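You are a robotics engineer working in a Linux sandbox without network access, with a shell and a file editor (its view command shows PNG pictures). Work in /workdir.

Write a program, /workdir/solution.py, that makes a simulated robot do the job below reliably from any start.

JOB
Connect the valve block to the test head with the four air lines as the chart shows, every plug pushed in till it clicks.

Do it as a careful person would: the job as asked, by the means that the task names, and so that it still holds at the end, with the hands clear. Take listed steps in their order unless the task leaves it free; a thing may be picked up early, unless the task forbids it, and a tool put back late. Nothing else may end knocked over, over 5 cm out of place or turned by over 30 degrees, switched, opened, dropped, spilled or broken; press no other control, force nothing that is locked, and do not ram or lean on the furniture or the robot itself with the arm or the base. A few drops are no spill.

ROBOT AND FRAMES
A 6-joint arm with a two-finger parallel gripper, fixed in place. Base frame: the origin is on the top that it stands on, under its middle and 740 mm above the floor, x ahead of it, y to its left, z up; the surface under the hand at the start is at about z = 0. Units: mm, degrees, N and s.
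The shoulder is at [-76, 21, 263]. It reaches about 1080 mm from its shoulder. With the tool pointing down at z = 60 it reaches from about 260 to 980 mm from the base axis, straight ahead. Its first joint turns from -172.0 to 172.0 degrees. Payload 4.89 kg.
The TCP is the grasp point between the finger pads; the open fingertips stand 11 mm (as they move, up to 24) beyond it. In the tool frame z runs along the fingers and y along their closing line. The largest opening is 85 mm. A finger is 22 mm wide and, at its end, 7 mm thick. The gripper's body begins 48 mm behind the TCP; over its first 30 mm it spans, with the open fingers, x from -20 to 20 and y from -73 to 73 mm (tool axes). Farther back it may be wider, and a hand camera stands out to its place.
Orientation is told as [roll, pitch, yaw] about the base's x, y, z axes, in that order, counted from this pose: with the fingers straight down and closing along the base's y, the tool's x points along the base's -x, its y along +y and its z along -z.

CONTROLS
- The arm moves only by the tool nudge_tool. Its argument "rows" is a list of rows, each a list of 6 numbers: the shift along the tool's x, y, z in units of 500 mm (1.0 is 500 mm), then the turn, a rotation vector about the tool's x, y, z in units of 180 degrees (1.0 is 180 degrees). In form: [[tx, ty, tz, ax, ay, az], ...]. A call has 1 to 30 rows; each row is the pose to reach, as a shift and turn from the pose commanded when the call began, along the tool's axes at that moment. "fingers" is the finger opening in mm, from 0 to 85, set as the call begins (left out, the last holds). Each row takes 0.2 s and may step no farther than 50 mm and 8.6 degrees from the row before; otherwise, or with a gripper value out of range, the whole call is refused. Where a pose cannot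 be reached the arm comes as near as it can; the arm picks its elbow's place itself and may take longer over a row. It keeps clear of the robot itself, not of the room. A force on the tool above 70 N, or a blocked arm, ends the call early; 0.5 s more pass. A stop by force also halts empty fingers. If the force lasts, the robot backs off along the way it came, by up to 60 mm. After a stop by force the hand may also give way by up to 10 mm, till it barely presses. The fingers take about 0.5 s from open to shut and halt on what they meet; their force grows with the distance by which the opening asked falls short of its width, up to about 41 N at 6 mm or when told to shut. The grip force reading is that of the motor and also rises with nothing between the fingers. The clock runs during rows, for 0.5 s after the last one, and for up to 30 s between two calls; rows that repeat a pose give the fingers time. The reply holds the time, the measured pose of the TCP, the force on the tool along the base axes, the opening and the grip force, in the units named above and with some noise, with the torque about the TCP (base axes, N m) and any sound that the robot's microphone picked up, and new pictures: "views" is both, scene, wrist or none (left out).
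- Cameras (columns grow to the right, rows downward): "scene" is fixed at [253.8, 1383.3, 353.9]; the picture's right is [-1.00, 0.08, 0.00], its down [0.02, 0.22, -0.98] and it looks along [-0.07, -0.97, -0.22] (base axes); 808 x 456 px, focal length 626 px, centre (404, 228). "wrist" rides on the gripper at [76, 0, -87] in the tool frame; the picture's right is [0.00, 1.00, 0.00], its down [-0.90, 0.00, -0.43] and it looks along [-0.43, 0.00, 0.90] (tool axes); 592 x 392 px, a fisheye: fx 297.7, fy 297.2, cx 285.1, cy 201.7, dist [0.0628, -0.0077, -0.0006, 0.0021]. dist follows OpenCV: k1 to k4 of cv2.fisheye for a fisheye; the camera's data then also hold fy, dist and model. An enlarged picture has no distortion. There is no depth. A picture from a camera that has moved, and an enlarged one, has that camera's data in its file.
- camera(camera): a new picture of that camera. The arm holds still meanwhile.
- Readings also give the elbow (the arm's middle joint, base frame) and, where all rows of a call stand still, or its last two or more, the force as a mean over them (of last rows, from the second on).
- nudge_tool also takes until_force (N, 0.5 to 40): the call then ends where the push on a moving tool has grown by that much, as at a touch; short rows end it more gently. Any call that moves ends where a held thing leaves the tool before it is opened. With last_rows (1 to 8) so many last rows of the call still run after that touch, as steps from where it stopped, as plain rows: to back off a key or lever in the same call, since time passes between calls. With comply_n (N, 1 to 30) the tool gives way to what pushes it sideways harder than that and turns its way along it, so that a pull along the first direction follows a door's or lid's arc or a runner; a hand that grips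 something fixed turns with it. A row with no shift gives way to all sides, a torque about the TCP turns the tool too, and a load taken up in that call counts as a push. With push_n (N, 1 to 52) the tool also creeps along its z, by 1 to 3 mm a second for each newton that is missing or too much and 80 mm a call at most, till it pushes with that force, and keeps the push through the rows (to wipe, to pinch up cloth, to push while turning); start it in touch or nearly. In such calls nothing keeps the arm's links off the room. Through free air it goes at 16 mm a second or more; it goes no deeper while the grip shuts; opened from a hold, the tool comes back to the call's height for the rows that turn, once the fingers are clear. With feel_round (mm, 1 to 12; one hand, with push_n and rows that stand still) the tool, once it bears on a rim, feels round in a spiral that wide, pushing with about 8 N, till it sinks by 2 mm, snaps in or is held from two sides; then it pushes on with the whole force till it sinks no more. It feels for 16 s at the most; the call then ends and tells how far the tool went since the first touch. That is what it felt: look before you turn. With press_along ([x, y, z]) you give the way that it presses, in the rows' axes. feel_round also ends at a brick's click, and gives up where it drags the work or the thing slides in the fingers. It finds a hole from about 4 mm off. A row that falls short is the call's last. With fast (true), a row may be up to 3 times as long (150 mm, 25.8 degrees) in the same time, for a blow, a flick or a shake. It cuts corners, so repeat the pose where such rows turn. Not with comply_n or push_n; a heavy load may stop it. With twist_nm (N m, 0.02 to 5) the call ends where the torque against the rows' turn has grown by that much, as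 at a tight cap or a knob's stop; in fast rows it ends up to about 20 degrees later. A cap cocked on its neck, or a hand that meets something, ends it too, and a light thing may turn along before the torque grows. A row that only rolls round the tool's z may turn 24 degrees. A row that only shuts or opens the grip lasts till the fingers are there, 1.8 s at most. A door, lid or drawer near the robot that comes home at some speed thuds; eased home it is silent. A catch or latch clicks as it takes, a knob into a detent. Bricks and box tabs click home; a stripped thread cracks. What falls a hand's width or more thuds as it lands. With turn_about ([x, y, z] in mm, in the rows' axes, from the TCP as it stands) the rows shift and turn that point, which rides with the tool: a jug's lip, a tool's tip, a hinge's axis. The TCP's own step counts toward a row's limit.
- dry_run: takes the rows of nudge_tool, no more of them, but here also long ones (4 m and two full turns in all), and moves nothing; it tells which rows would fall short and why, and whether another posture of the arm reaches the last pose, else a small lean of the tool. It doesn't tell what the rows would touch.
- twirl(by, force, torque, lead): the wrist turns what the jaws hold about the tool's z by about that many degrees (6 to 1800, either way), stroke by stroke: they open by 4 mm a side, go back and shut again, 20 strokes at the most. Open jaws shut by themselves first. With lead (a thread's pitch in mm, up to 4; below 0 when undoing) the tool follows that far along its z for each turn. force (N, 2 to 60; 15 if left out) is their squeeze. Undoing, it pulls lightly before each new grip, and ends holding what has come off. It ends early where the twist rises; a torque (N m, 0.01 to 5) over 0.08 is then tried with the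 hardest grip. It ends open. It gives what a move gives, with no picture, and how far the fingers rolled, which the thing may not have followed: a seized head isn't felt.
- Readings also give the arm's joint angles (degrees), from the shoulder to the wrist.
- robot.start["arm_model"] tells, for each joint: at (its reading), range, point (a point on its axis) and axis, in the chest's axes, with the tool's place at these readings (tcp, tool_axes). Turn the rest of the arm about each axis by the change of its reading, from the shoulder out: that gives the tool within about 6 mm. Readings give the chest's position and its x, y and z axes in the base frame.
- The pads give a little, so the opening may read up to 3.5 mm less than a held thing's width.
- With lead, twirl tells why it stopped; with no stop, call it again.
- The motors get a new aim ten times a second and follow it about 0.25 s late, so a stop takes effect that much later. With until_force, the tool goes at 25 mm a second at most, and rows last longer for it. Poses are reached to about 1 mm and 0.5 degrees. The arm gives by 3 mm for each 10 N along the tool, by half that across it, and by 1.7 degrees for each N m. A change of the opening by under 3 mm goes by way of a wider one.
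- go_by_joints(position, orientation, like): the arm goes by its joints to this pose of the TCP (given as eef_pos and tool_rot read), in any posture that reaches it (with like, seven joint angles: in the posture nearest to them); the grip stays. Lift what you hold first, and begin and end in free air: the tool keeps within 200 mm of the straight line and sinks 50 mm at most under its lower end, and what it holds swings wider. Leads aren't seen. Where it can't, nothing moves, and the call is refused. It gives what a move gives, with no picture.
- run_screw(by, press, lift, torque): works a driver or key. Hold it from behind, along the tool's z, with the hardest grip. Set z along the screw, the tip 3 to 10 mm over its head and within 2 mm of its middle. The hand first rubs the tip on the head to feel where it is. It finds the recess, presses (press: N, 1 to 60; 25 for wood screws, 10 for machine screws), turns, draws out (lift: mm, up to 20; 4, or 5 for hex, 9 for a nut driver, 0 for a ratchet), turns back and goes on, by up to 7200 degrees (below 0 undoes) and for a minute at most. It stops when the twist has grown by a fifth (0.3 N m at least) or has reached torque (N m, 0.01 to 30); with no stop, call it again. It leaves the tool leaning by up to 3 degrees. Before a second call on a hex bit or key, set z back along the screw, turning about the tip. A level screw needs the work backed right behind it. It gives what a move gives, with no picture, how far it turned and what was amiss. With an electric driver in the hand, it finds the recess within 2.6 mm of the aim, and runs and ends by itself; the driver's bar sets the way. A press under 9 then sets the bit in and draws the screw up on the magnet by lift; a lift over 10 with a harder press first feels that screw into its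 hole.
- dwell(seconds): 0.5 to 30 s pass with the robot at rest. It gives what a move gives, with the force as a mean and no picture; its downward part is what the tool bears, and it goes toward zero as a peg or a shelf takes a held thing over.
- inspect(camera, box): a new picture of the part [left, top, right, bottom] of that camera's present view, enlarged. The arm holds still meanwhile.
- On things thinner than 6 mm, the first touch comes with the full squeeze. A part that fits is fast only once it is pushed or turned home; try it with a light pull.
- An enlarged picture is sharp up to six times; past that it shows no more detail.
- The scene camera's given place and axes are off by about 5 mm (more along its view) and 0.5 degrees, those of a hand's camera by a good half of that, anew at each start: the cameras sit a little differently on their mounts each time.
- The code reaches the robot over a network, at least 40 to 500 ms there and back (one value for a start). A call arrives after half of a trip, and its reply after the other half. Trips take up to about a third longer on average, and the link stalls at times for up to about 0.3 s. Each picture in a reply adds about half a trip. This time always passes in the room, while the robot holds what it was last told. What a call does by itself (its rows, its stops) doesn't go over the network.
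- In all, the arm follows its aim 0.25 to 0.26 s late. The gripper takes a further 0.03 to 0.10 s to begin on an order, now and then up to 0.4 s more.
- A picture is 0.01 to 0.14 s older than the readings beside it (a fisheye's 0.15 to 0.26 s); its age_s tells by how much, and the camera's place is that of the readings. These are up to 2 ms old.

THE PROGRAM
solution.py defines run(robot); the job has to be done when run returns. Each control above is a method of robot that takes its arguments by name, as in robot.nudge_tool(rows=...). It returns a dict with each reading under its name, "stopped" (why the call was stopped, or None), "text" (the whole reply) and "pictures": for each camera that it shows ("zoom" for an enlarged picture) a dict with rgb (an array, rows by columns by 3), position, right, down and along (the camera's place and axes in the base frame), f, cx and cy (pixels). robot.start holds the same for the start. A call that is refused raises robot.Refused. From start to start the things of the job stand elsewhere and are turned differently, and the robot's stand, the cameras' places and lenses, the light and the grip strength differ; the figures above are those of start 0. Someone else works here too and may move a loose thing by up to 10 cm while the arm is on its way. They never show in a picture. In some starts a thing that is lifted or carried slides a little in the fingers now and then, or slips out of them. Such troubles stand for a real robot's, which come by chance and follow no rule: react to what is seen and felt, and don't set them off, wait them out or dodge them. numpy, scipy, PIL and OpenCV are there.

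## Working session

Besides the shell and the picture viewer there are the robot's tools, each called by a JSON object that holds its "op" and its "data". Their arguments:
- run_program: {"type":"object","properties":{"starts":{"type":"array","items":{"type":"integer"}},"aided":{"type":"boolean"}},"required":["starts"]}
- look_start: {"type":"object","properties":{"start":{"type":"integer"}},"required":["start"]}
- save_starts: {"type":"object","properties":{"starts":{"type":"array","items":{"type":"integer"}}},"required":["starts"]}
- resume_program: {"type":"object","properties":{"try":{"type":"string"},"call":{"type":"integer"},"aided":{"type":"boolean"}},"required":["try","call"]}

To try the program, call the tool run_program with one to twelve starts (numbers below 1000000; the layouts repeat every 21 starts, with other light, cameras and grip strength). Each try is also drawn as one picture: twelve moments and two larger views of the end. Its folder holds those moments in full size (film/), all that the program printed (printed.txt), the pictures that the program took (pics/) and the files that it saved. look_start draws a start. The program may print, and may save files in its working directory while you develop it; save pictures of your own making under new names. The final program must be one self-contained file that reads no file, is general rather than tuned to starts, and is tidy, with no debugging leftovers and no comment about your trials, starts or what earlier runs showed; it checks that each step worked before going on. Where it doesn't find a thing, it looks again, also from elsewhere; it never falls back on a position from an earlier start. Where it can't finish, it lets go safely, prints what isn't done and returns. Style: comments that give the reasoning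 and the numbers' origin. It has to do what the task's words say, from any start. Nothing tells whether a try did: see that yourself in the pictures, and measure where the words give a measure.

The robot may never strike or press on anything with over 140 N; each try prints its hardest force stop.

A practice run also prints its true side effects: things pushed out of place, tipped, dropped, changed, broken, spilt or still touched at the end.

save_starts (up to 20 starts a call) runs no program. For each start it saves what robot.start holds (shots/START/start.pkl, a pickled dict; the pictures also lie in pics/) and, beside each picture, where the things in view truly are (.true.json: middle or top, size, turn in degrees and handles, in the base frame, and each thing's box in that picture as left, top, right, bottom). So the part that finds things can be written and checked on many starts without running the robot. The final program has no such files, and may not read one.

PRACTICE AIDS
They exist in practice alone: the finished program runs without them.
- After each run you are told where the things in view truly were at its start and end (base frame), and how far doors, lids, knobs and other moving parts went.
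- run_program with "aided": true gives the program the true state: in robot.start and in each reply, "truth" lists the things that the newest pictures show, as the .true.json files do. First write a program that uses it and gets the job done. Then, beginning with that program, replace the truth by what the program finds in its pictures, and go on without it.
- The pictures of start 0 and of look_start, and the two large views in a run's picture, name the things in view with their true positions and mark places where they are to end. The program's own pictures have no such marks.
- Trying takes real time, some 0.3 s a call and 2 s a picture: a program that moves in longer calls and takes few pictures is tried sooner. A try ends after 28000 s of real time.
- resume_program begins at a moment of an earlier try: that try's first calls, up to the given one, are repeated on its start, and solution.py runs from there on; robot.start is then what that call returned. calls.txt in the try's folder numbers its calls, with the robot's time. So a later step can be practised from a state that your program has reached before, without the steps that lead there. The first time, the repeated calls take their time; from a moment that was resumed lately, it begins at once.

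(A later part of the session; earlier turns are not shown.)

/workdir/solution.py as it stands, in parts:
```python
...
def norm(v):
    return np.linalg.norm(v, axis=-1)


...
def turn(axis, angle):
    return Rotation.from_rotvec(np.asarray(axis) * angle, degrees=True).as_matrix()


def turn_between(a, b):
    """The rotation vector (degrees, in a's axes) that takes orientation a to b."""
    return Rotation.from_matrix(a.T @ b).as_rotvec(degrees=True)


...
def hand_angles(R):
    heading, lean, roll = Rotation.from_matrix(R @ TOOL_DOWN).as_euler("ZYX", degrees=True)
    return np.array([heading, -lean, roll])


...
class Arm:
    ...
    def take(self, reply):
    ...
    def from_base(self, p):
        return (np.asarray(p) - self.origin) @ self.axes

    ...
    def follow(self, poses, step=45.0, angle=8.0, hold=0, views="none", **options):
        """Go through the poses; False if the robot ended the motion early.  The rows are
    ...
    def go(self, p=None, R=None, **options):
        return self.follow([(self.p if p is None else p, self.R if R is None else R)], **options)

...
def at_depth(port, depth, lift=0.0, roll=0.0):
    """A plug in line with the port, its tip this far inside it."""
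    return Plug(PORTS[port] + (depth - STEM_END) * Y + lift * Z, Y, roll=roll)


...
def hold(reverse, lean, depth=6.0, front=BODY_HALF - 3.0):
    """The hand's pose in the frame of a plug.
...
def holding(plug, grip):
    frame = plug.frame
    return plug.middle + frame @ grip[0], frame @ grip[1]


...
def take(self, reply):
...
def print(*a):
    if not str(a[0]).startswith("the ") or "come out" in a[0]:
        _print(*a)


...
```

{"op": "run_program", "data": {"starts": [11,12,14,4]}}

```text
start 11: the program ran to its end; ended at 1428 s after 1713 calls; force stops 2, the hardest at 70 N; side effects: none; picture: runs/021_start11/film.png
truly, at the start (base frame, mm): blue air line middle [472.0, 315.0, 4.0]; blue air plug middle [748.0, 307.0, 7.0], turned 85.0 degrees; blue air plug middle [195.0, 322.0, 7.0], turned 87.0 degrees; yellow air line middle [345.0, 449.0, 4.0]; yellow air plug middle [622.0, 448.0, 7.0], turned -82.0 degrees; yellow air plug middle [69.0, 449.0, 7.0], turned 88.0 degrees; green air line middle [449.0, 263.0, 4.0]; green air plug middle [724.0, 239.0, 7.0], turned 77.0 degrees; green air plug middle [173.0, 287.0, 7.0], turned 82.0 degrees; red air line middle [454.0, 421.0, 4.0]; red air plug middle [730.0, 426.0, 7.0], turned 88.0 degrees; red air plug middle [177.0, 417.0, 7.0], turned -88.0 degrees; air line chart middle [790.0, -5.0, 133.0], turned -147.0 degrees
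truly, at the end (base frame, mm): blue air line middle [417.0, 370.0, 20.0]; blue air plug middle [575.0, 246.0, 40.0], turned -178.0 degrees; blue air plug middle [265.0, 246.0, 40.0], turned 102.0 degrees; yellow air line middle [281.0, 451.0, -27.0]; yellow air plug middle [345.0, 246.0, 40.0], turned 2.0 degrees; green air line middle [345.0, 374.0, 18.0]; green air plug middle [495.0, 246.0, 40.0], turned -22.0 degrees; green air plug middle [225.0, 246.0, 39.0], turned 42.0 degrees; red air line middle [373.0, 387.0, 21.0]; red air plug middle [455.0, 246.0, 40.0], turned -9.0 degrees; red air plug middle [305.0, 246.0, 40.0], turned 2.0 degrees
 (493 -27 7) 37 -> False
     by (249 -257 0) w 7.0 shift (90 156) 60 lift 70 score 13 True
  t603 tow yellow 1 (229 -373 -90) unseen -> True
     lean -30 room 12.0 slip [0.0, -0.0] [-0.5 0.2 0.2 F1] [-0.4 0.4 -1.5 F3] [-0.3 0.4 2.4 F1] [0.4 0.8 -5.0 F1] [-0.5 0.6 5.2 F1] [1.7 0.6 0.4 F2] [-2.4 0.5 0.8 F2] [1.4 0.6 -2.2 F0] [-1.7 0.6 -0.9 F2] [0.7 0.5 3.6 F-1] [-2.5 0.8 2.7 F2]
  t657 connect green 7 (500 -33 7) 36 -> False
     by (320 -253 4) w 7.0 shift (31 177) 60 lift 70 score 14 True
  t751 tow yellow 1 (364 -395 -51) unseen -> True
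     t 819 heard None stop stopped in row 11: the force on the tool passed its limit at F (1 22 60) at (374 -257 12) gap 85.8
     by (327 -301 -86) w 7.0 shift (31 177) 60 lift 70 score 24 True
     t 822 heard None stop stopped in row 3: the force on the tool passed its limit at  F (-2 -0 2) at (374 -262 18) gap 62.8
     grip -> False 1 [(-35, np.float64(9.1), 19.0)]
  t811 tow yellow 1 (337 -389 -90) unseen -> False
     by (317 -257 1) w 7.0 shift (90 156) 30 lift 70 score 18 True
  t839 tow yellow 1 (341 -375 -60) unseen -> True
     close look failed green (507 -43 7) t 902
     by (463 -70 4) w 7.0 shift (14 -79) 0 lift 35 score 46 True
  t892 tow green 7 (507 -43 7) seen -> True
     lean -30 room 12.0 slip [0.0, 0.0] [-0.6 0.5 0.3 F1] [-0.1 0.6 -2.2 F-0] [-0.8 0.2 2.7 F2] [0.4 8.0 -4.6 F-1] [0.3 10.8 -4.2 F14] [0.2 11.2 -4.0 F11] [0.3 11.2 -4.0 F-0] [-0.5 10.7 -4.7 F0] [0.0 10.5 -4.7 F0] [0.1 12.4 -4.6 F13 snap]
  t991 connect green 7 (528 -136 7) 15 -> True
     by (283 -231 16) w 7.0 shift (90 156) 30 lift 70 score 17 True
  t1059 tow yellow 1 (210 -362 -90) unseen -> True
     by (302 -239 14) w 7.0 shift (90 156) -30 lift 70 score 26 True
  t1110 tow yellow 1 (408 -286 -87) unseen -> True
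     by (300 -247 10) w 7.0 shift (90 156) -60 lift 70 score -2 True
  t1163 tow yellow 1 (327 -398 -51) unseen -> True
     by (290 -252 7) w 7.0 shift (90 156) -60 lift 70 score -1 True
  t1214 tow yellow 1 (244 -410 -21) unseen -> True
     close look failed yellow (304 -207 31) t 1260
     by (280 -177 32) w 7.0 shift (-62 108) 60 lift 70 score -50 False
     grip -> None 0 []
     by (253 -145 28) w 7.0 shift (-40 69) 30 lift 70 score -155 False
     grip -> None 0 []
  t1260 tow yellow 1 (231 -392 -12) unseen -> None
     by (305 -251 12) w 7.0 shift (90 156) 30 lift 70 score 47 True
  t1394 tow yellow 1 (235 -364 -15) unseen -> True
stopped: too many steps have failed
not done: the yellow line isn't in valve port 2

start 12: the program ran to its end; ended at 1034 s after 1701 calls; force stops 0; side effects: none; picture: runs/021_start12/film.png
truly, at the start (base frame, mm): blue air line middle [533.0, 379.0, 7.0]; blue air plug middle [795.0, 454.0, 7.0], turned 115.0 degrees; blue air plug middle [261.0, 342.0, 7.0], turned -84.0 degrees; yellow air line middle [502.0, 342.0, 5.0]; yellow air plug middle [776.0, 361.0, 7.0], turned -93.0 degrees; yellow air plug middle [246.0, 257.0, 7.0], turned 133.0 degrees; green air line middle [376.0, 307.0, 4.0]; green air plug middle [652.0, 304.0, 7.0], turned 80.0 degrees; green air plug middle [99.0, 311.0, 7.0], turned 87.0 degrees; red air line middle [436.0, 382.0, 7.0]; red air plug middle [711.0, 374.0, 7.0], turned -93.0 degrees; red air plug middle [162.0, 416.0, 7.0], turned 81.0 degrees
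truly, at the end (base frame, mm): blue air line middle [316.0, 376.0, 27.0]; blue air plug middle [526.0, 345.0, 9.0], turned 86.0 degrees; blue air plug middle [265.0, 246.0, 39.0], turned 9.0 degrees; yellow air line middle [379.0, 349.0, 24.0]; yellow air plug middle [535.0, 246.0, 40.0], turned 0.0 degrees; yellow air plug middle [344.0, 246.0, 40.0], turned 2.0 degrees; green air line middle [350.0, 375.0, 16.0]; green air plug middle [495.0, 246.0, 40.0], turned -179.0 degrees; green air plug middle [225.0, 246.0, 39.0], turned 59.0 degrees; red air line middle [332.0, 363.0, 24.0]; red air plug middle [455.0, 246.0, 40.0], turned 180.0 degrees; red air plug middle [304.0, 246.0, 40.0], turned -178.0 degrees
 w 14.0 shift (40 -69) 0 lift 35 score 36 True
     grip -> None 0 []
     by (339 -125 16) w 7.0 shift (23 -39) 0 lift 51 score 35 True
     grip -> False 1 [(-22, np.float64(0.6), 12.0)]
  t379 tow yellow 4 (338 -59 37) seen -> False
     by (333 -144 14) w 7.0 shift (34 -29) 0 lift 50 score 39 True
  t415 tow yellow 4 (337 -58 35) seen -> True
     t 464 heard None stop stopped in row 4: the force on the tool changed by as much a F (0 -1 -1) at (437 -120 26) gap 26.5
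     lean -18 room 12.0 slip [0.0, -0.0] [0.2 13.0 -0.1 F10 snap]
  t450 connect yellow 4 (443 -115 7) 39 -> True
     lean 18 room 12.0 slip [0.0, 0.0] [0.3 13.0 -0.2 F10 snap]
  t495 connect yellow 1 (-190 -83 7) 154 -> True
     by (-73 -48 7) w 14.0 shift (-34 -29) 0 lift 35 score 38 True
  t533 tow green 2 (-73 -48 7) seen -> True
     t 577 heard None stop stopped in row 4: the force on the tool changed by as much a F (-1 -1 1) at (-95 -87 26) gap 26.0
     lean 18 room 12.0 slip [0.0, -0.0] [0.3 9.1 0.3 F0] [0.2 12.9 0.2 F10 snap]
  t564 connect green 2 (-103 -84 7) 163 -> True
  t603 tow blue 0 (-117 -187 7) seen -> None
     by (84 -220 12) w 7.0 shift (90 156) 0 lift 35 score 23 True
     grip -> None 0 []
  t603 tow red 3 (-99 -176 7) seen -> None
     by (227 -186 17) w 7.0 shift (138 116) -30 lift 35 score 4 True
     grip -> None 0 []
  t635 tow blue 0 (-117 -187 7) seen -> None
     by (87 -220 12) w 7.0 shift (90 156) 0 lift 35 score 23 True
     grip -> False 1 [(0, np.float64(3.7), 19.0)]
  t644 tow red 3 (-98 -176 7) seen -> False
  t674 tow red 3 (-97 -176 9) seen -> None
     by (224 -188 16) w 7.0 shift (169 62) -60 lift 35 score 8 True
     t 698 heard None stop stopped in row 7: the force on the tool changed by as much a F (2 5 -2) at (225 -185 121) gap 5.1
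  t674 tow blue 0 (-116 -186 7) seen -> True
     by (208 -202 16) w 7.0 shift (169 62) -60 lift 35 score 14 True
  t714 tow blue 0 (-112 -203 7) seen -> True
     lean 18 room 3.0 slip [0.0, 0.0] [0.1 12.8 -0.5 F1 snap]
  t756 connect red 3 (16 -183 7) 175 -> True
     close look failed blue (285 -167 22) t 844
  t792 tow blue 0 (51 -111 9) seen -> None
     close look failed blue (274 -166 18) t 884
  t854 tow blue 0 (51 -111 9) seen -> None
     close look failed blue (292 -167 22) t 937
  t894 tow blue 0 (51 -111 8) seen -> None
     close look failed blue (294 -168 23) t 1009
  t970 tow blue 0 (51 -111 10) seen -> None
stopped: no plug is left that can be gripped
not done: the blue line isn't in valve port 1

start 14: the program ran to its end; ended at 533 s after 303 calls; force stops 0; side effects: none; picture: runs/021_start14/film.png
truly, at the start (base frame, mm): blue air line middle [315.0, -526.0, 4.0]; blue air plug middle [270.0, -799.0, 7.0], turned 173.0 degrees; blue air plug middle [395.0, -263.0, 7.0], turned 155.0 degrees; yellow air line middle [494.0, -396.0, 4.0]; yellow air plug middle [495.0, -672.0, 7.0], turned -172.0 degrees; yellow air plug middle [494.0, -119.0, 7.0], turned -2.0 degrees; green air line middle [370.0, -526.0, 5.0]; green air plug middle [388.0, -802.0, 7.0], turned -179.0 degrees; green air plug middle [314.0, -258.0, 8.0], turned 36.0 degrees; red air line middle [439.0, -491.0, 4.0]; red air plug middle [448.0, -767.0, 7.0], turned -1.0 degrees; red air plug middle [430.0, -214.0, 7.0], turned -177.0 degrees
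truly, at the end (base frame, mm): blue air line middle [420.0, -467.0, 20.0]; blue air plug middle [296.0, -625.0, 40.0], turned 90.0 degrees; blue air plug middle [296.0, -315.0, 40.0], turned -76.0 degrees; yellow air line middle [434.0, -481.0, 22.0]; yellow air plug middle [296.0, -585.0, 40.0], turned 90.0 degrees; yellow air plug middle [296.0, -395.0, 40.0], turned -89.0 degrees; green air line middle [425.0, -396.0, 18.0]; green air plug middle [296.0, -545.0, 40.0], turned -96.0 degrees; green air plug middle [296.0, -275.0, 39.0], turned 59.0 degrees; red air line middle [436.0, -422.0, 21.0]; red air plug middle [296.0, -505.0, 40.0], turned -9.0 degrees; red air plug middle [296.0, -355.0, 40.0], turned -89.0 degrees
bench [ 285. -625.    0.] 89.97 [ 1.59 -0.94  3.71 -0.21 -0.11 -0.2 ] {'r': (3, 5), 'g': (2, 7), 'y': (1, 4), 'b': (0, 6)}
     lean -18 room 12.0 slip [0.0, -0.0] [0.1 12.8 -0.6 F1 snap]
  t43 connect yellow 4 (505 -209 7) 0 -> True
     lean -18 room 12.0 slip [0.0, 0.0] [0.2 0.1 -0.7 F1] [1.1 12.9 -2.0 F10 snap]
  t96 connect red 5 (408 -145 7) 1 -> True
     lean -30 room 12.0 slip [1.5, 0.0] [-0.5 1.5 0.2 F1] [-0.1 1.9 -2.1 F2] [0.0 1.6 3.1 F1] [-0.1 2.8 -4.6 F3] [0.0 11.1 -3.3 F18] [-0.0 12.4 -2.9 F13] [-0.0 12.5 -2.9 F-0] [-0.0 11.4 -4.2 F-1] [-0.1 11.4 -4.1 F0] [-0.0 13.4 -3.9 F12 snap]
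  t151 connect blue 6 (361 -108 7) -28 -> True
     lean 18 room 12.0 slip [0.0, 0.0] [0.1 13.1 0.0 F13 snap]
  t229 connect green 2 (-173 -103 7) -179 -> True
     lean 18 room 2.0 slip [0.0, -0.0] [-0.2 12.7 0.1 F11 snap]
  t278 connect red 3 (-150 -164 7) 169 -> True
     lean 18 room 12.0 slip [0.0, -0.0] [0.2 12.9 -0.0 F11 snap]
  t326 connect yellow 1 (-140 -201 7) 158 -> True
     lean 18 room 12.0 slip [-0.0, 0.0] [0.1 13.1 -0.0 F9 snap]
  t373 connect blue 0 (-97 -17 7) 146 -> True
     grip -> None 0 []
  t416 connect green 7 (475 -11 7) 41 -> None
     by (439 -42 4) w 7.0 shift (14 -79) 0 lift 35 score 34 True
  t427 tow green 7 (475 -11 7) seen -> True
     lean -30 room 12.0 slip [-0.0, 0.0] [-0.4 0.3 0.2 F1] [-0.5 0.6 -2.3 F3] [-1.2 0.1 3.3 F2] [0.0 7.0 -5.0 F0] [0.1 12.3 -3.0 F15 snap]
  t463 connect green 7 (505 -101 7) 29 -> True
all four lines are connected as the chart shows

start 4: the program ran to its end; ended at 947 s after 655 calls; force stops 0; side effects: none; picture: runs/021_start4/film.png
truly, at the start (base frame, mm): blue air line middle [610.0, 316.0, 6.0]; blue air plug middle [880.0, 376.0, 7.0], turned -80.0 degrees; blue air plug middle [337.0, 272.0, 8.0], turned -157.0 degrees; yellow air line middle [415.0, 360.0, 4.0]; yellow air plug middle [689.0, 369.0, 7.0], turned 77.0 degrees; yellow air plug middle [139.0, 368.0, 7.0], turned 86.0 degrees; green air line middle [488.0, 220.0, 4.0]; green air plug middle [763.0, 198.0, 7.0], turned 76.0 degrees; green air plug middle [212.0, 243.0, 7.0], turned 82.0 degrees; red air line middle [569.0, 364.0, 5.0]; red air plug middle [838.0, 304.0, 7.0], turned 73.0 degrees; red air plug middle [295.0, 399.0, 7.0], turned -97.0 degrees
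truly, at the end (base frame, mm): blue air line middle [512.0, 317.0, 24.0]; blue air plug middle [675.0, 196.0, 40.0], turned 11.0 degrees; blue air plug middle [365.0, 196.0, 40.0], turned -14.0 degrees; yellow air line middle [540.0, 274.0, 42.0]; yellow air plug middle [635.0, 196.0, 40.0], turned -3.0 degrees; yellow air plug middle [445.0, 196.0, 40.0], turned 3.0 degrees; green air line middle [465.0, 328.0, 19.0]; green air plug middle [595.0, 197.0, 39.0], turned -171.0 degrees; green air plug middle [325.0, 196.0, 39.0], turned 155.0 degrees; red air line middle [475.0, 334.0, 24.0]; red air plug middle [555.0, 196.0, 40.0], turned -85.0 degrees; red air plug middle [405.0, 196.0, 40.0], turned 3.0 degrees
  lean -18 room 2.2 slip [0.0, -0.0] [-0.2 -0.1 0.1 F2] [1.1 7.1 -2.5 F-1] [0.8 12.6 -1.8 F17 snap]
  t89 connect red 5 (378 -215 7) -7 -> True
     lean -18 room 11.7 slip [0.0, 0.0] [-0.1 10.5 0.6 F-4] [-0.0 12.6 -0.5 F12 snap]
  t172 connect yellow 4 (533 -184 7) -1 -> True
     grip -> None 0 []
  t237 connect green 7 (461 -57 7) -5 -> None
     by (461 -57 7) w 14.0 shift (-23 -39) 0 lift 35 score 38 True
     grip -> None 2 [(-22, np.float64(12.0), 26.0)]
  t247 tow green 7 (461 -57 7) seen -> None
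     by (-86 -13 7) w 14.0 shift (-23 -39) 0 lift 35 score 38 True
  t257 tow green 2 (-86 -13 7) seen -> True
     by (442 -54 7) w 14.0 shift (-23 -39) 0 lift 35 score 38 True
  t301 tow green 7 (442 -54 7) seen -> True
     lean -30 room 12.0 slip [-0.0, 0.0] [-0.1 0.3 -0.2 F1] [-0.7 0.5 -1.5 F2] [-0.2 -0.0 1.0 F1] [0.0 7.6 -4.1 F-2] [-0.1 13.4 -2.8 F12 snap]
  t399 connect green 7 (421 -97 7) -9 -> True
     lean 18 room 4.2 slip [-0.0, 0.0] [0.1 12.9 0.3 F1 snap]
  t475 connect red 3 (-159 -125 7) 162 -> True
     grip -> False 1 [(18, np.float64(12.0), 26.0)]
  t526 connect blue 0 (-66 -242 7) 166 -> False
     grip -> False 1 [(18, np.float64(12.0), 26.0)]
  t559 connect green 2 (-88 -45 7) 153 -> False
     lean 18 room 12.0 slip [2.5, 0.6] [-0.1 2.6 1.4 F0] [0.2 13.0 -1.3 F11] [0.2 13.2 -1.2 F9] [0.2 13.2 -1.3 F-0] [1.3 11.2 -1.1 F0] [0.7 10.9 -0.6 F0] [0.3 12.6 -0.7 F12 snap]
  t594 connect blue 0 (-66 -242 7) 166 -> True
     by (230 -259 -0) w 7.0 shift (-31 177) 0 lift 70 score 6 True
  t652 tow yellow 1 (202 -386 -81) unseen -> True
     close look failed yellow (205 -227 4) t 726
     by (174 -198 38) w 7.0 shift (-22 123) 0 lift 70 score 12 True
     grip -> None 0 []
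     by (163 -168 47) w 7.0 shift (22 123) 0 lift 70 score -2 True
     grip -> None 0 []
  t718 tow yellow 1 (206 -335 -90) unseen -> None
     lean 18 room 12.0 slip [-0.0, 0.0] [0.2 10.4 -0.5 F-3] [-0.0 11.8 -0.5 F10 snap]
  t747 connect green 2 (-89 -45 7) 153 -> True
     by (171 -226 32) w 7.0 shift (31 177) -60 lift 70 score 12 True
     grip -> None 0 []
     by (173 -190 53) w 7.0 shift (22 123) 30 lift 70 score -9 False
  t800 tow yellow 1 (180 -345 -90) unseen -> True
     by (170 -271 -14) w 7.0 shift (-192 161) 0 lift 70 score 31 True
  t854 tow yellow 1 (157 -353 -90) unseen -> True
     lean 18 room 12.0 slip [0.0, -0.0] [0.2 10.4 0.3 F-2] [-0.1 13.0 0.4 F11 snap]
  t896 connect yellow 1 (-113 -235 7) -132 -> True
all four lines are connected as the chart shows
```

```bash
cd /workdir; python dev/show.py 021_start11 021_start4; head -c 3500 runs/021_start11/printed.txt; echo; echo; head -c 3500 runs/021_start12/printed.txt
```

```text
bench [575.3 235.4   0. ] -179.95 [ 2.46 -2.93 -1.15 -0.17  0.03  0.1 ] {'r': (3, 5), 'g': (2, 7), 'y': (1, 4), 'b': (0, 6)}
     lean -18 room 12.0 slip [0.0, 0.0] [0.3 10.8 0.3 F-6] [0.2 12.3 0.3 F9 snap]
  t29 connect yellow 4 (505 -215 7) 0 -> True
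     lean -18 room 12.0 slip [-0.0, 0.0] [-0.2 0.5 0.4 F2] [-0.1 0.4 -1.6 F3] [0.0 0.2 1.8 F0] [2.0 6.6 -4.3 F1] [1.7 8.6 -3.8 F-0] [1.6 8.6 -3.8 F-4] [1.6 8.5 -3.7 F0] [-0.3 1.2 -4.2 F0] [1.1 1.0 -4.2 F1] [1.6 6.2 -3.7 F-2 snap]
  t75 connect red 5 (395 -182 7) 1 -> True
     lean -30 room 9.0 slip [0.0, 0.0] [-0.3 0.6 -0.9 F1] [-0.6 0.7 -2.1 F1] [-0.3 0.8 1.4 F1] [0.5 1.1 -5.3 F2] [-0.4 1.1 4.4 F2] [1.5 1.1 0.9 F2] [-2.4 1.1 0.1 F2] [1.7 1.1 -2.6 F2] [-2.3 1.1 -1.8 F2] [2.0 1.0 2.8 F1] [-2.6 1.3 2.9 F1]
  t138 connect blue 6 (377 -87 7) -2 -> False
     lean -30 room 10.0 slip [0.0, 0.0] [-0.3 0.2 0.5 F2] [0.1 0.8 -2.6 F3] [-0.0 0.2 2.7 F1] [0.3 7.3 -4.2 F-1] [0.1 9.5 -3.8 F-2] [0.1 9.4 -3.1 F-5] [0.1 9.5 -3.2 F-0] [-0.1 3.1 -3.5 F0] [-0.0 3.1 -3.6 F0] [0.3 7.0 -3.2 F1 snap]
  t225 connect blue 6 (381 -89 7) 7 -> True
     lean 18 room 12.0 slip [-3.1, -0.7] [0.3 6.0 0.3 F1] [0.2 11.4 -0.4 F18 snap]
  t289 connect green 2 (-146 -5 7) 176 -> True
     lean 18 room 12.0 slip [0.0, -0.0] [0.2 8.1 -0.4 F-2] [0.3 12.3 -0.3 F14 snap]
  t328 connect red 3 (-149 -191 7) 174 -> True
     lean 18 room 12.0 slip [-0.0, 0.0] [0.4 13.2 -0.2 F10 snap]
  t377 connect blue 0 (-121 -99 7) 161 -> True
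     lean -42 room 12.0 slip [0.0, 0.0] [-0.2 -0.0 -1.1 F1] [-0.7 0.1 -1.6 F1] [0.5 -0.1 1.7 F1] [-0.1 0.7 -5.0 F2] [-0.2 -0.1 4.2 F1] [2.0 0.1 -0.3 F1] [-1.6 0.1 -0.3 F0] [1.5 0.1 -2.0 F1] [-2.0 0.1 -2.4 F1] [2.4 0.0 2.2 F2] [-2.0 0.1 2.5 F2]
  t419 connect green 7 (487 -20 7) 37 -> False
     lean -30 room 12.0 slip [0.0, 0.0] [0.0 0.0 0.4 F-0] [-0.0 0.1 -2.6 F0] [0.2 -0.0 3.2 F1] [0.1 0.5 -4.6 F1] [0.3 0.1 5.2 F1] [1.7 0.1 -0.4 F0] [-1.8 -1.9 -0.7 F0] [-2.9 0.2 -0.2 F1] [1.5 0.2 -2.6 F2] [-2.2 0.1 -1.6 F2] [2.0 -1.9 2.7 F-0] [0.5 0.3 2.2 F1] [-2.3 -0.0 2.7 F2]
  t511 connect green 7 (493 -27 7) 37 -> False
     by (249 -257 0) w 7.0 shift (90 156) 60 lift 70 score 13 True
  t603 tow yellow 1 (229 -373 -90) unseen -> True
     lean -30 room 12.0 slip [0.0, -0.0] [-0.5 0.2 0.2 F1] [-0.4 0.4 -1.5 F3] [-0.3 0.4 2.4 F1] [0.4 0.8 -5.0 F1] [-0.5 0.6 5.2 F1] [1.7 0.6 0.4 F2] [-2.4 0.5 0.8 F2] [1.4 0.6 -2.2 F0] [-1.7 0.6 -0.9 F2] [0.7 0.5 3.6 F-1] [-2.5 0.8 2.7 F2]
  t657 connect green 7 (500 -33 7) 36 -> False
     by (320 -253 4) w 7.0 shift (31 177) 60 lift 70 score 14 True
  t751 tow yellow 1 (364 -395 -51) unseen -> True
     t 819 heard None stop stopped in row 11: the force on the tool passed its limit at F (1 22 60) at (374 -257 12) gap 85.8
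     by (327 -301 -86) w 7.0 shift (31 177) 60 lift 70 score 24 True
     t 822 heard None stop stopped in row 3: the force on the tool passed its limit at  F (-2 -0 2) at (374 -262 18) gap 62.8
     grip -> False 1 [(-35, np.float64(9.1), 19.0)]
  t811 tow yellow 1 (337 -389 -90) unseen -> False
     by (317 -257 1) w 7.0 shift (90 156) 30 lift 70 score 18 True
  t839 tow yellow 1 (341 -375 -60) unseen -> True
     close look failed green (507 -43 7) t 902
     by (463 -70 4) w 7.0 shift (14 -79) 0 lift 35 score 46 True
  t892 tow green 7 (507 -43 7) seen -> True
     lean -30 room 12.0 slip [0.0, 0.0] [-0.6 0.5 0.3 F1] [-0.1 0.6 -2.2 F-0] [-0.8 0.2 2.7 F2] [0.4 8.0 -4.6 F-1] [0.3 10.8 -4.2 F14] [0.2 11.2 -4.0 F11] [0.3 11.2 -4.0 F-0] [-0.5 10.7 -4.7 F0] [0.0 10.5 -4

bench [575.3 235.    0. ] -179.97 [ 0.81  0.41 -2.69 -0.15 -0.11 -0.21] {'r': (3, 5), 'g': (2, 7), 'y': (1, 4), 'b': (0, 6)}
     lean -30 room 1.9 slip [0.0, -0.0] [0.0 -0.0 -0.9 F2] [-0.2 8.1 -2.9 F0] [-0.1 12.5 -2.0 F14 snap]
  t29 connect blue 6 (312 -107 7) 5 -> True
     t 109 heard None stop stopped in row 4: the force on the tool changed by as much a F (-0 -0 -1) at (468 -197 25) gap 25.6
     grip -> False 1 [(-18, np.float64(12.0), 26.0)]
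  t96 connect red 5 (475 -196 6) -12 -> False
     lean -18 room 12.0 slip [0.0, -0.0] [0.1 12.6 0.2 F0 snap]
  t121 connect red 5 (477 -196 7) -13 -> True
     lean -30 room 12.0 slip [0.0, -0.0] [-1.2 -0.2 0.5 F1] [-0.3 0.3 -2.8 F1] [-0.9 -0.2 3.4 F1] [-0.3 0.8 -4.7 F1] [-1.5 -0.2 4.7 F0] [0.6 -0.2 -0.0 F1] [-2.9 -0.1 1.0 F1] [2.3 -0.1 -2.5 F2] [-2.0 -0.0 -1.4 F1] [3.0 -0.4 3.2 F2] [-2.4 0.1 3.3 F2]
  t164 connect green 7 (474 -75 7) 1 -> False
     lean -30 room 12.0 slip [-0.0, 0.0] [0.2 -0.5 1.3 F3] [0.4 -0.5 -1.5 F1] [-0.7 -0.6 2.5 F2] [0.1 5.9 -5.2 F-0] [0.2 7.6 -5.2 F5] [0.2 7.8 -4.9 F2] [0.3 7.6 -4.7 F-0] [-0.5 2.3 -4.8 F0] [0.1 2.3 -4.9 F0] [0.2 7.6 -4.7 F1 snap]
  t252 connect green 7 (478 -81 7) 4 -> True
     by (249 -64 4) w 7.0 shift (96 -80) 0 lift 35 score 30 True
  t329 tow yellow 4 (331 -27 7) seen -> True
     grip -> None 0 []
  t371 connect yellow 4 (338 -59 37) 89 -> None
     by (338 -59 37) w 14.0 shift (40 -69) 0 lift 35 score 36 True
     grip -> None 0 []
     by (339 -125 16) w 7.0 shift (23 -39) 0 lift 51 score 35 True
     grip -> False 1 [(-22, np.float64(0.6), 12.0)]
  t379 tow yellow 4 (338 -59 37) seen -> False
     by (333 -144 14) w 7.0 shift (34 -29) 0 lift 50 score 39 True
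  t415 tow yellow 4 (337 -58 35) seen -> True
     t 464 heard None stop stopped in row 4: the force on the tool changed by as much a F (0 -1 -1) at (437 -120 26) gap 26.5
     lean -18 room 12.0 slip [0.0, -0.0] [0.2 13.0 -0.1 F10 snap]
  t450 connect yellow 4 (443 -115 7) 39 -> True
     lean 18 room 12.0 slip [0.0, 0.0] [0.3 13.0 -0.2 F10 snap]
  t495 connect yellow 1 (-190 -83 7) 154 -> True
     by (-73 -48 7) w 14.0 shift (-34 -29) 0 lift 35 score 38 True
  t533 tow green 2 (-73 -48 7) seen -> True
     t 577 heard None stop stopped in row 4: the force on the tool changed by as much a F (-1 -1 1) at (-95 -87 26) gap 26.0
     lean 18 room 12.0 slip [0.0, -0.0] [0.3 9.1 0.3 F0] [0.2 12.9 0.2 F10 snap]
  t564 connect green 2 (-103 -84 7) 163 -> True
  t603 tow blue 0 (-117 -187 7) seen -> None
     by (84 -220 12) w 7.0 shift (90 156) 0 lift 35 score 23 True
     grip -> None 0 []
  t603 tow red 3 (-99 -176 7) seen -> None
     by (227 -186 17) w 7.0 shift (138 116) -30 lift 35 score 4 True
     grip -> None 0 []
  t635 tow blue 0 (-117 -187 7) seen -> None
     by (87 -220 12) w 7.0 shift (90 156) 0 lift 35 score 23 True
     grip -> False 1 [(0, np.float64(3.7), 19.0)]
  t644 tow red 3 (-98 -176 7) seen -> False
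  t674 tow red 3 (-97 -176 9) seen -> None
     by (224 -188 16) w 7.0 shift (169 62) -60 lift 35 score 8 True
     t 698 heard None stop stopped in row 7: the force on the tool changed by as much a F (2 5 -2) at (225 -185 121) gap 5.1
  t674 tow blue 0 (-116 -186 7) seen -> True
     by (208 -202 16) w 7.0 shift (169 62) -60 lift 35 score 14 True
  t714 tow blue 0 (-112 -203 7) seen -> True
     lean 18 room 3.0 slip [0.0, 0.0] [0.1 12.8 -0.5 F1 snap]
  t756 connect red 3 (16 -183 7) 175 -> True
     close look failed blue (285 -167 22) t 844
  t792 tow blue 0 (51 -111 9
```

View /workdir/dev/a.png

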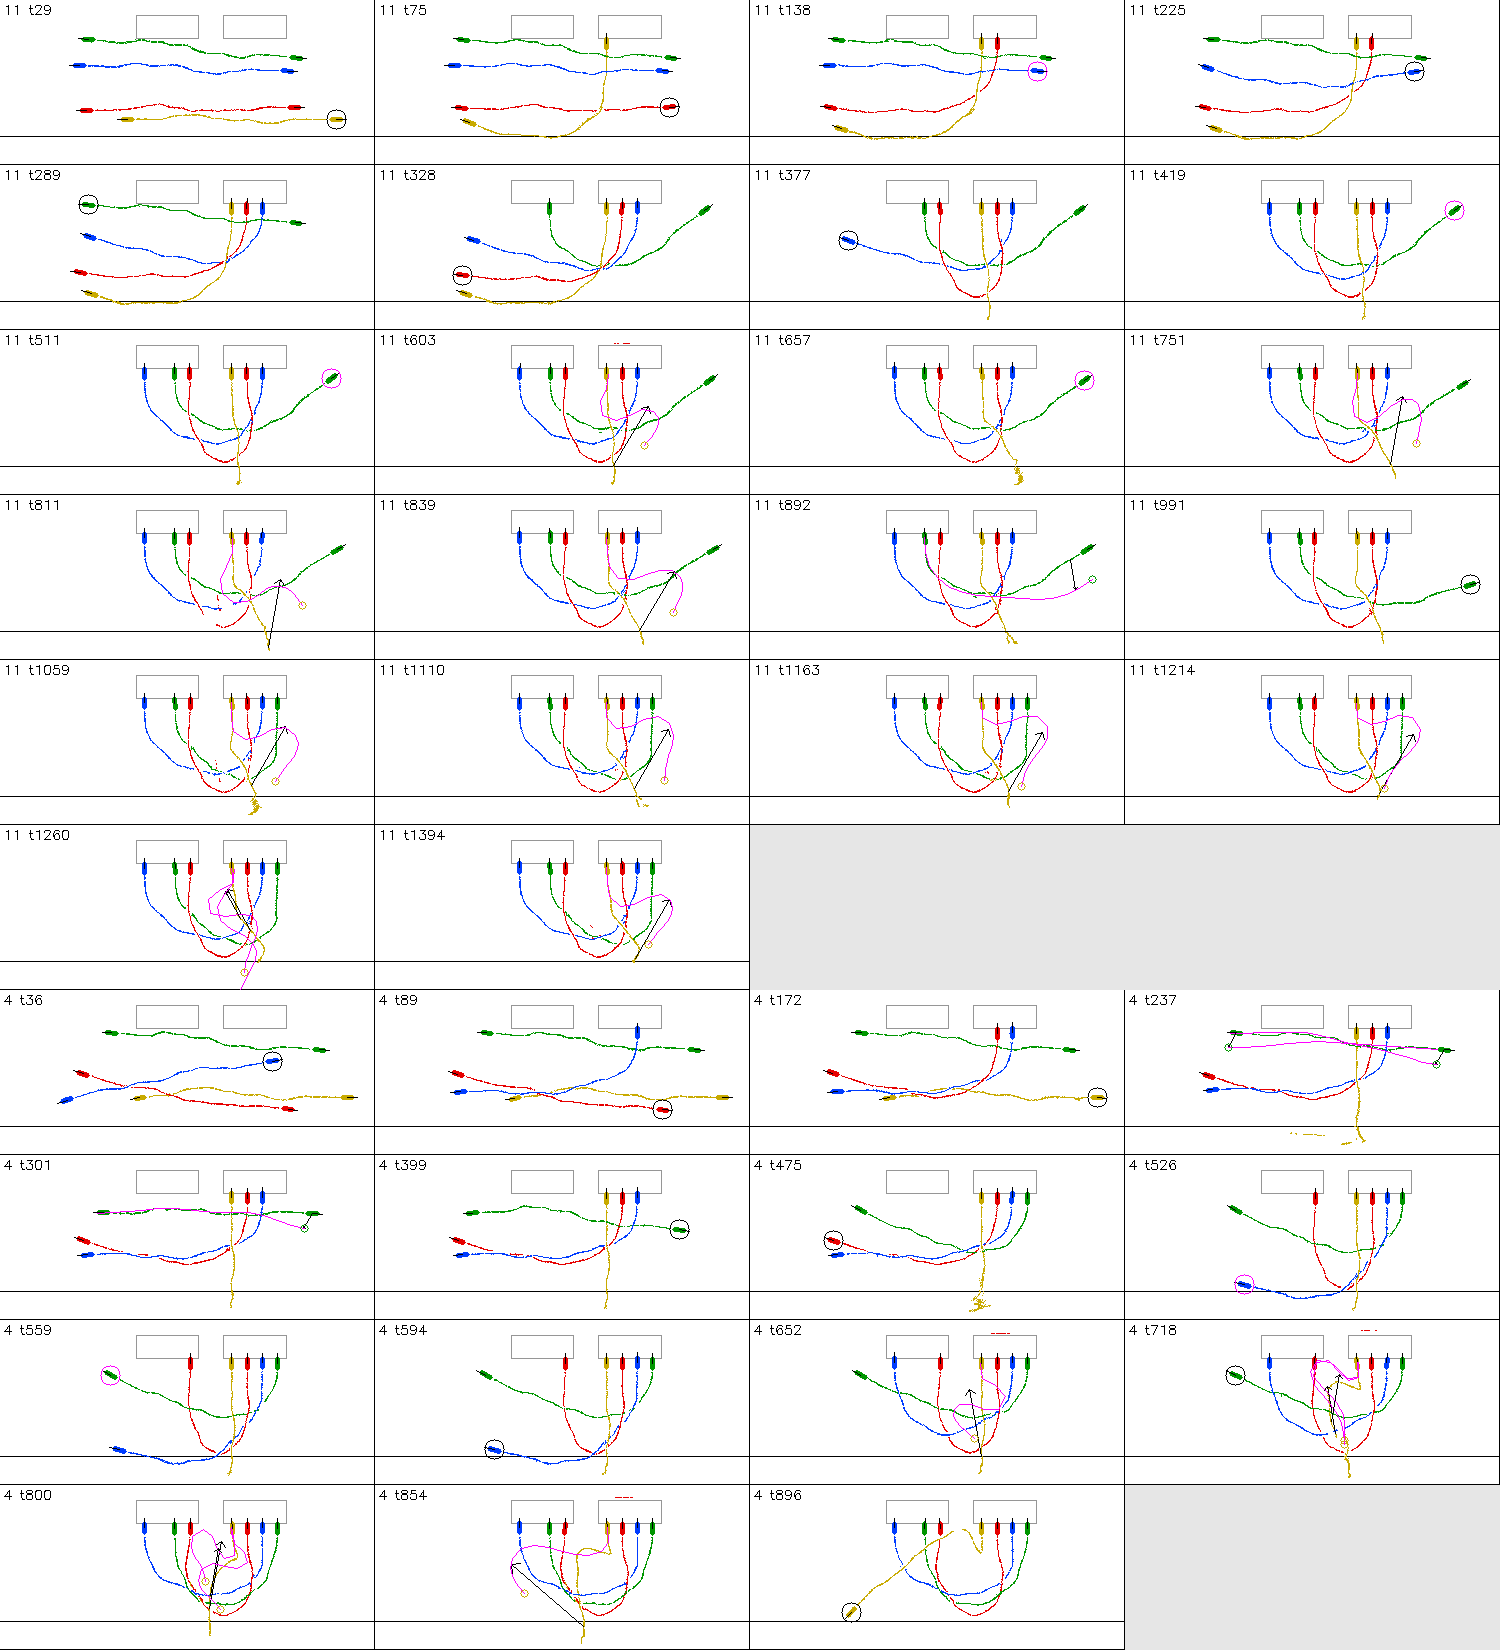

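```bash
cd /workdir; python dev/show.py 021_start12 021_start14; grep -n "inspect" runs/021_start14/calls.txt | tail -12 | cut -c1-120; sed -n '262,285p' runs/021_start14/calls.txt | cut -c1-200
```

```text
16:16 11.6 s inspect
21:21 17.8 s inspect
26:26 23.3 s inspect
31:31 31.3 s inspect
51:51 69.5 s inspect
81:81 119.3 s inspect
114:114 176.0 s inspect
160:160 256.8 s inspect
184:184 305.0 s inspect
208:208 351.8 s inspect
232:232 395.5 s inspect
279:279 487.7 s inspect
262 456.0 s nudge_tool
263 456.8 s dry_run
264 459.6 s nudge_tool
265 460.5 s dry_run
266 463.3 s nudge_tool
267 466.3 s dry_run
268 471.9 s nudge_tool
269 472.7 s dry_run
270 475.1 s nudge_tool
271 476.2 s dry_run
272 476.5 s dry_run
273 477.7 s nudge_tool
274 478.7 s nudge_tool
275 480.3 s nudge_tool
276 481.9 s nudge_tool
277 485.9 s nudge_tool
278 487.3 s nudge_tool
279 487.7 s inspect
280 488.9 s nudge_tool
281 489.9 s nudge_tool
282 492.5 s nudge_tool
283 493.8 s nudge_tool
284 494.8 s nudge_tool
285 497.6 s nudge_tool
```

View /workdir/dev/a.png

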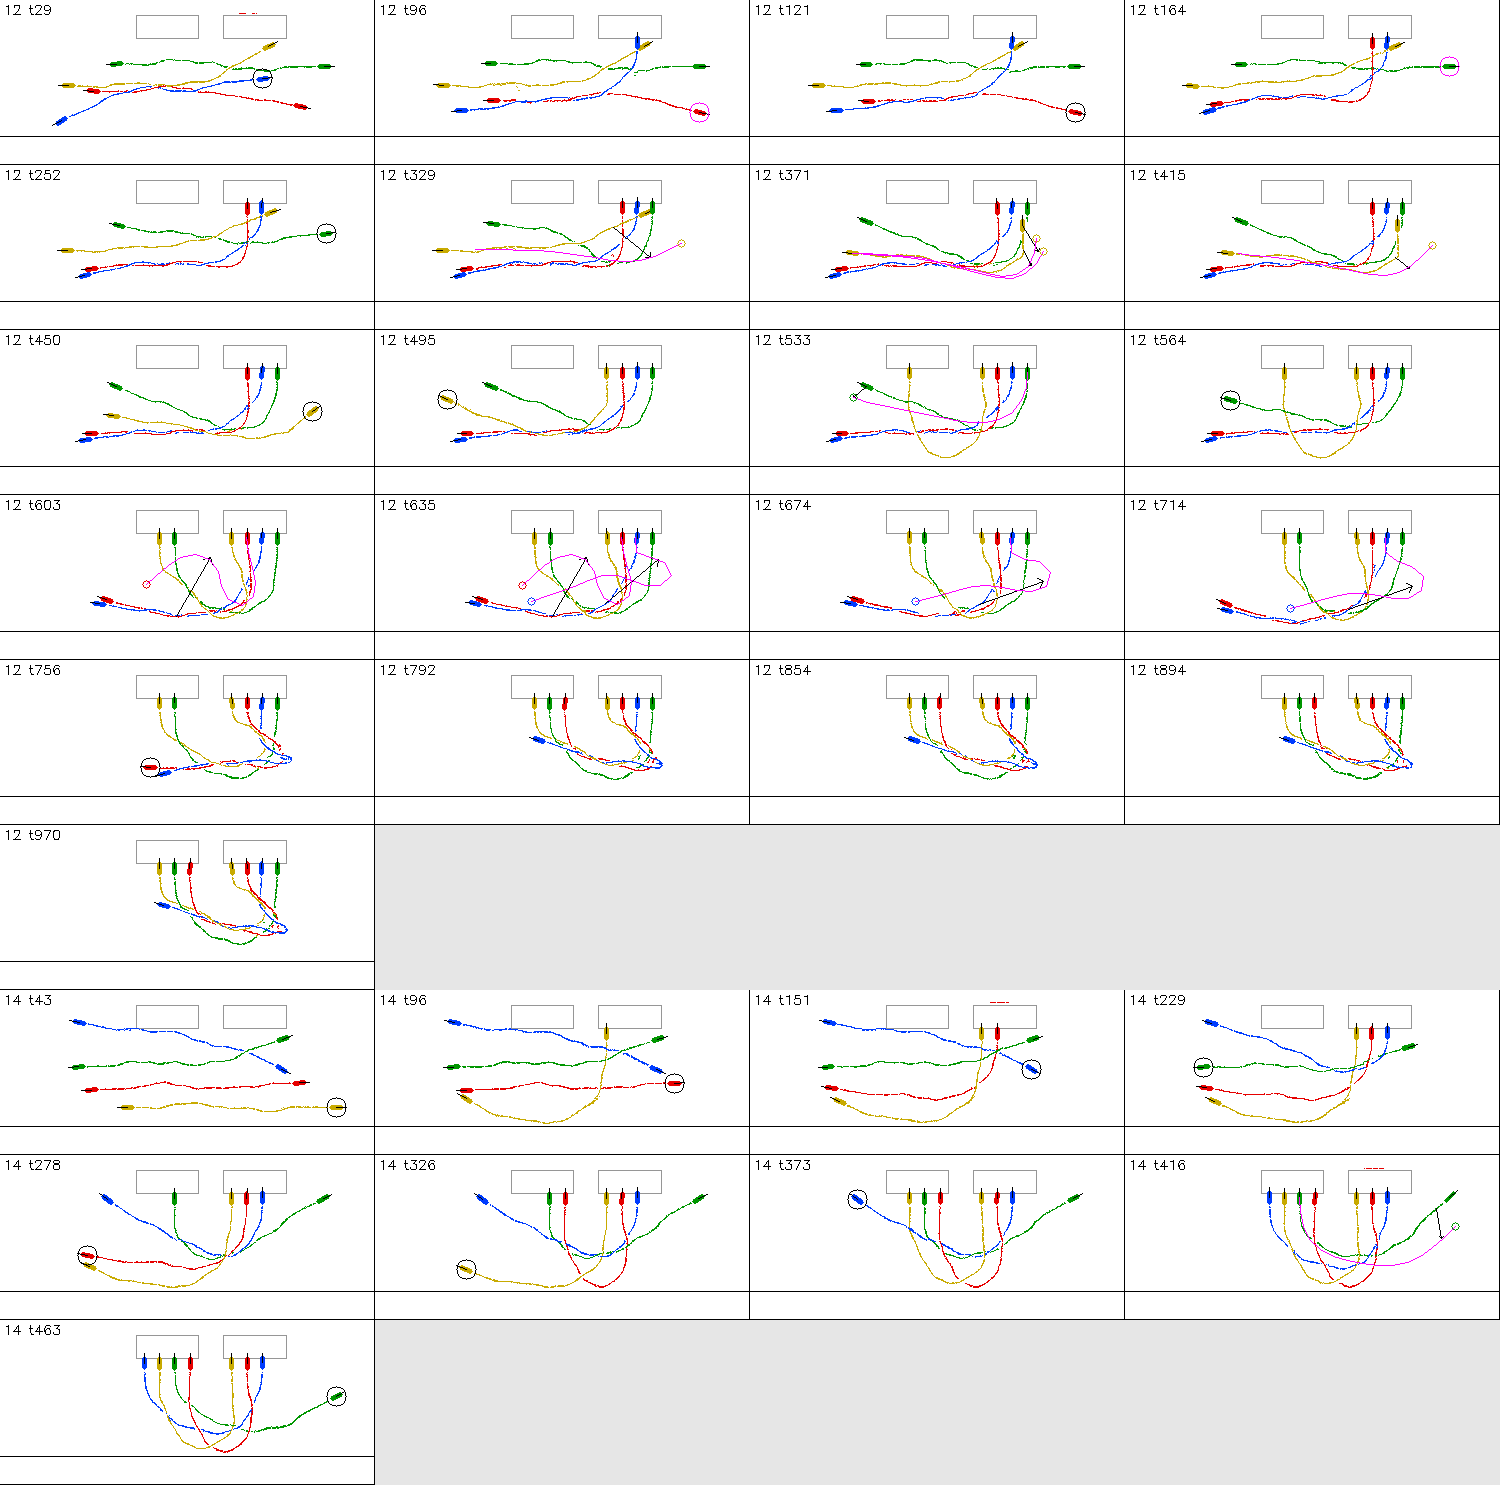

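```bash
cd /workdir; cat > dev/x_t2.py <<'E'


def resumed(robot, origin, heading, err):
    arm = object.__new__(Arm)
    arm.robot, arm.heard = robot, []
    arm.origin, arm.axes, arm.camera_error = np.array(origin, float), turn(Z, heading), np.array(err, float)
    arm.take(robot.start)
    return arm


def run(robot):
    arm = resumed(robot, [285, -625, 0], 89.97, [1.59, -0.94, 3.71, -0.21, -0.11, -0.2])
    def say(w):
        arm.go(hold=2, views="wrist")
        T = min([t for t in arm.reply["truth"] if t["name"] == "green air plug"], key=lambda t: norm(arm.from_base(t["centre"]) - arm.p))
        print(w, arm.p.round(1), hand_angles(arm.R).round(1), arm.gap, "plug", arm.from_base(T["centre"]).round(1), "in tool", ((arm.from_base(T["centre"]) - arm.p) @ arm.R).round(1), {k: v for k, v in T.items() if k not in ("name", "centre", "box")})
    say("at pick")
    arm.go(fingers=0, hold=2)
    say("shut")
    p, R = arm.pose
    for h in (10, 30, 68):
        arm.go(p + h * Z, step=20)
        say(f"up {h}")
    g = hold(True, 30)
    end = holding(at_depth(7, -30, 35), g)
    for t in (0.5, 1):
        arm.follow([(p + 68 * Z + (end[0] - p - 68 * Z) * t, R @ turn(turn_between(R, end[1]), t))], step=20)
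        say(f"over {t}")
    arm.go(*holding(at_depth(7, -22), g), step=20)
    say("lined")
    print("expected in tool", ((-g[0] + 2.5 * X) @ g[1]).round(1))
E
cat src/p*.py dev/x_t2.py > solution.py
```

```text
(no output)
```

{"op": "resume_program", "data": {"try": "021_start14", "call": 275, "aided": true}}

```text
start 14: the simulator could not run this start; take another
```

```bash
cd /workdir; ls runs | tail -4; ls runs/022* ; cat runs/022*/printed.txt | tail
```

```text
021_start11
021_start12
021_start14
021_start4
ls: cannot access 'runs/022*': No such file or directory
cat: 'runs/022*/printed.txt': No such file or directory
```

```bash
cd /workdir; awk '$2>130 && $2<175' runs/021_start11/calls.txt | cut -c1-100; sed -i 's/\[285, -625, 0\], 89.97, \[1.59, -0.94, 3.71, -0.21, -0.11, -0.2\]/[575.3, 235.4, 0], -179.95, [2.46, -2.93, -1.15, -0.17, 0.03, 0.1]/; s/green air plug/blue air plug/; s/at_depth(7/at_depth(6/' dev/x_t2.py; cat src/p*.py dev/x_t2.py > solution.py
```

```text
100 135.2 s nudge_tool
101 135.8 s dry_run
102 138.4 s nudge_tool
103 140.9 s dry_run
104 144.3 s nudge_tool
105 144.8 s dry_run
106 147.0 s nudge_tool
107 148.0 s dry_run
108 148.1 s dry_run
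109 149.8 s nudge_tool
110 150.6 s nudge_tool
111 152.0 s nudge_tool
112 153.3 s nudge_tool
113 157.9 s nudge_tool
114 159.1 s nudge_tool
115 159.2 s inspect
116 160.1 s nudge_tool
117 160.9 s nudge_tool
118 163.5 s nudge_tool
119 164.4 s nudge_tool
120 165.2 s nudge_tool
121 167.6 s nudge_tool
122 168.6 s nudge_tool
123 169.3 s nudge_tool
124 171.8 s nudge_tool
125 172.8 s nudge_tool
126 173.6 s nudge_tool
```

{"op": "resume_program", "data": {"try": "021_start11", "call": 111, "aided": true}}

```text
start 11: the program ran to its end; ended at 168 s after 15 calls; force stops 0; side effects: al blue line b is still touched; picture: runs/023_start11/film.png
truly, at the start (base frame, mm): blue air line middle [472.0, 315.0, 4.0]; blue air plug middle [748.0, 307.0, 7.0], turned 85.0 degrees; blue air plug middle [195.0, 322.0, 7.0], turned 87.0 degrees; yellow air line middle [345.0, 449.0, 4.0]; yellow air plug middle [622.0, 448.0, 7.0], turned -82.0 degrees; yellow air plug middle [69.0, 449.0, 7.0], turned 88.0 degrees; green air line middle [449.0, 263.0, 4.0]; green air plug middle [724.0, 239.0, 7.0], turned 77.0 degrees; green air plug middle [173.0, 287.0, 7.0], turned 82.0 degrees; red air line middle [454.0, 421.0, 4.0]; red air plug middle [730.0, 426.0, 7.0], turned 88.0 degrees; red air plug middle [177.0, 417.0, 7.0], turned -88.0 degrees; air line chart middle [790.0, -5.0, 133.0], turned -147.0 degrees
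truly, at the end (base frame, mm): blue air line middle [471.0, 336.0, 8.0]; blue air plug middle [740.0, 307.0, 7.0], turned -93.0 degrees; blue air plug middle [266.0, 278.0, 44.0], turned 89.0 degrees; yellow air line middle [328.0, 468.0, -57.0]; yellow air plug middle [345.0, 248.0, 40.0], turned 1.0 degrees; green air line middle [449.0, 263.0, 4.0]; green air plug middle [724.0, 239.0, 7.0], turned 74.0 degrees; green air plug middle [173.0, 287.0, 7.0], turned 79.0 degrees; red air line middle [496.0, 394.0, 7.0]; red air plug middle [760.0, 450.0, 8.0], turned -163.0 degrees; red air plug middle [261.0, 257.0, 8.0], turned 86.0 degrees
at pick [367.9 -83.3  27.4] [ 1.792e+02 -1.690e+01  1.000e-01] 26.0 plug [380.2 -86.9   7. ] in tool [ 5.9  3.4 23.1] {'size': [14.0, 14.0, 47.0], 'yaw': 85.0, 'tilt': 90, 'foot_top_z': [0.0, 14.0]}
shut [367.9 -83.3  27.3] [ 1.792e+02 -1.690e+01  1.000e-01] 14.1 plug [380.2 -83.9   7. ] in tool [ 5.9  0.4 23. ] {'size': [14.0, 14.0, 47.0], 'yaw': -150.0, 'tilt': 89, 'foot_top_z': [0.0, 14.0]}
up 10 [368.  -83.3  37.3] [ 1.792e+02 -1.700e+01  1.000e-01] 14.1 plug [380.2 -83.9  17. ] in tool [ 5.7  0.4 23. ] {'size': [14.0, 14.0, 47.0], 'yaw': -148.0, 'tilt': 89, 'foot_top_z': [10.0, 24.0]}
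up 30 [368.6 -82.7  57.4] [ 1.792e+02 -1.700e+01  1.000e-01] 14.1 plug [380.2 -82.9  37. ] in tool [ 5.1 -0.  22.9] {'size': [14.0, 14.0, 47.0], 'yaw': -146.0, 'tilt': 90, 'foot_top_z': [30.0, 44.0]}
up 68 [367.5 -84.1  94.8] [ 1.792e+02 -1.700e+01  1.000e-01] 14.1 plug [380.2 -83.9  75. ] in tool [ 6.4 -0.4 22.6] {'size': [14.0, 14.0, 47.0], 'yaw': -144.0, 'tilt': 90, 'foot_top_z': [67.0, 82.0]}
over 0.5 [337.1 -75.8  95.1] [-136.6  -23.6   -3.3] 14.1 plug [347.2 -64.9  78. ] in tool [ 6.7  0.3 21.6] {'size': [14.0, 14.0, 47.0], 'yaw': 65.0, 'tilt': 98, 'foot_top_z': [68.0, 89.0]}
over 1 [310.9 -67.2  96.3] [-90.  -29.8   0.1] 14.1 plug [311.3 -50.9  81. ] in tool [ 6.5  0.3 21.4] {'size': [14.0, 14.0, 47.0], 'yaw': 89.0, 'tilt': 104, 'foot_top_z': [68.0, 94.0]}
lined [309.3 -58.6  59.1] [-89.9 -29.8   0.1] 14.1 plug [309.3 -42.9  44. ] in tool [ 6.1 -0.1 20.9] {'size': [14.0, 14.0, 47.0], 'yaw': 89.0, 'tilt': 104, 'foot_top_z': [31.0, 57.0]}
expected in tool [ 2.  -0.  24.6]
```

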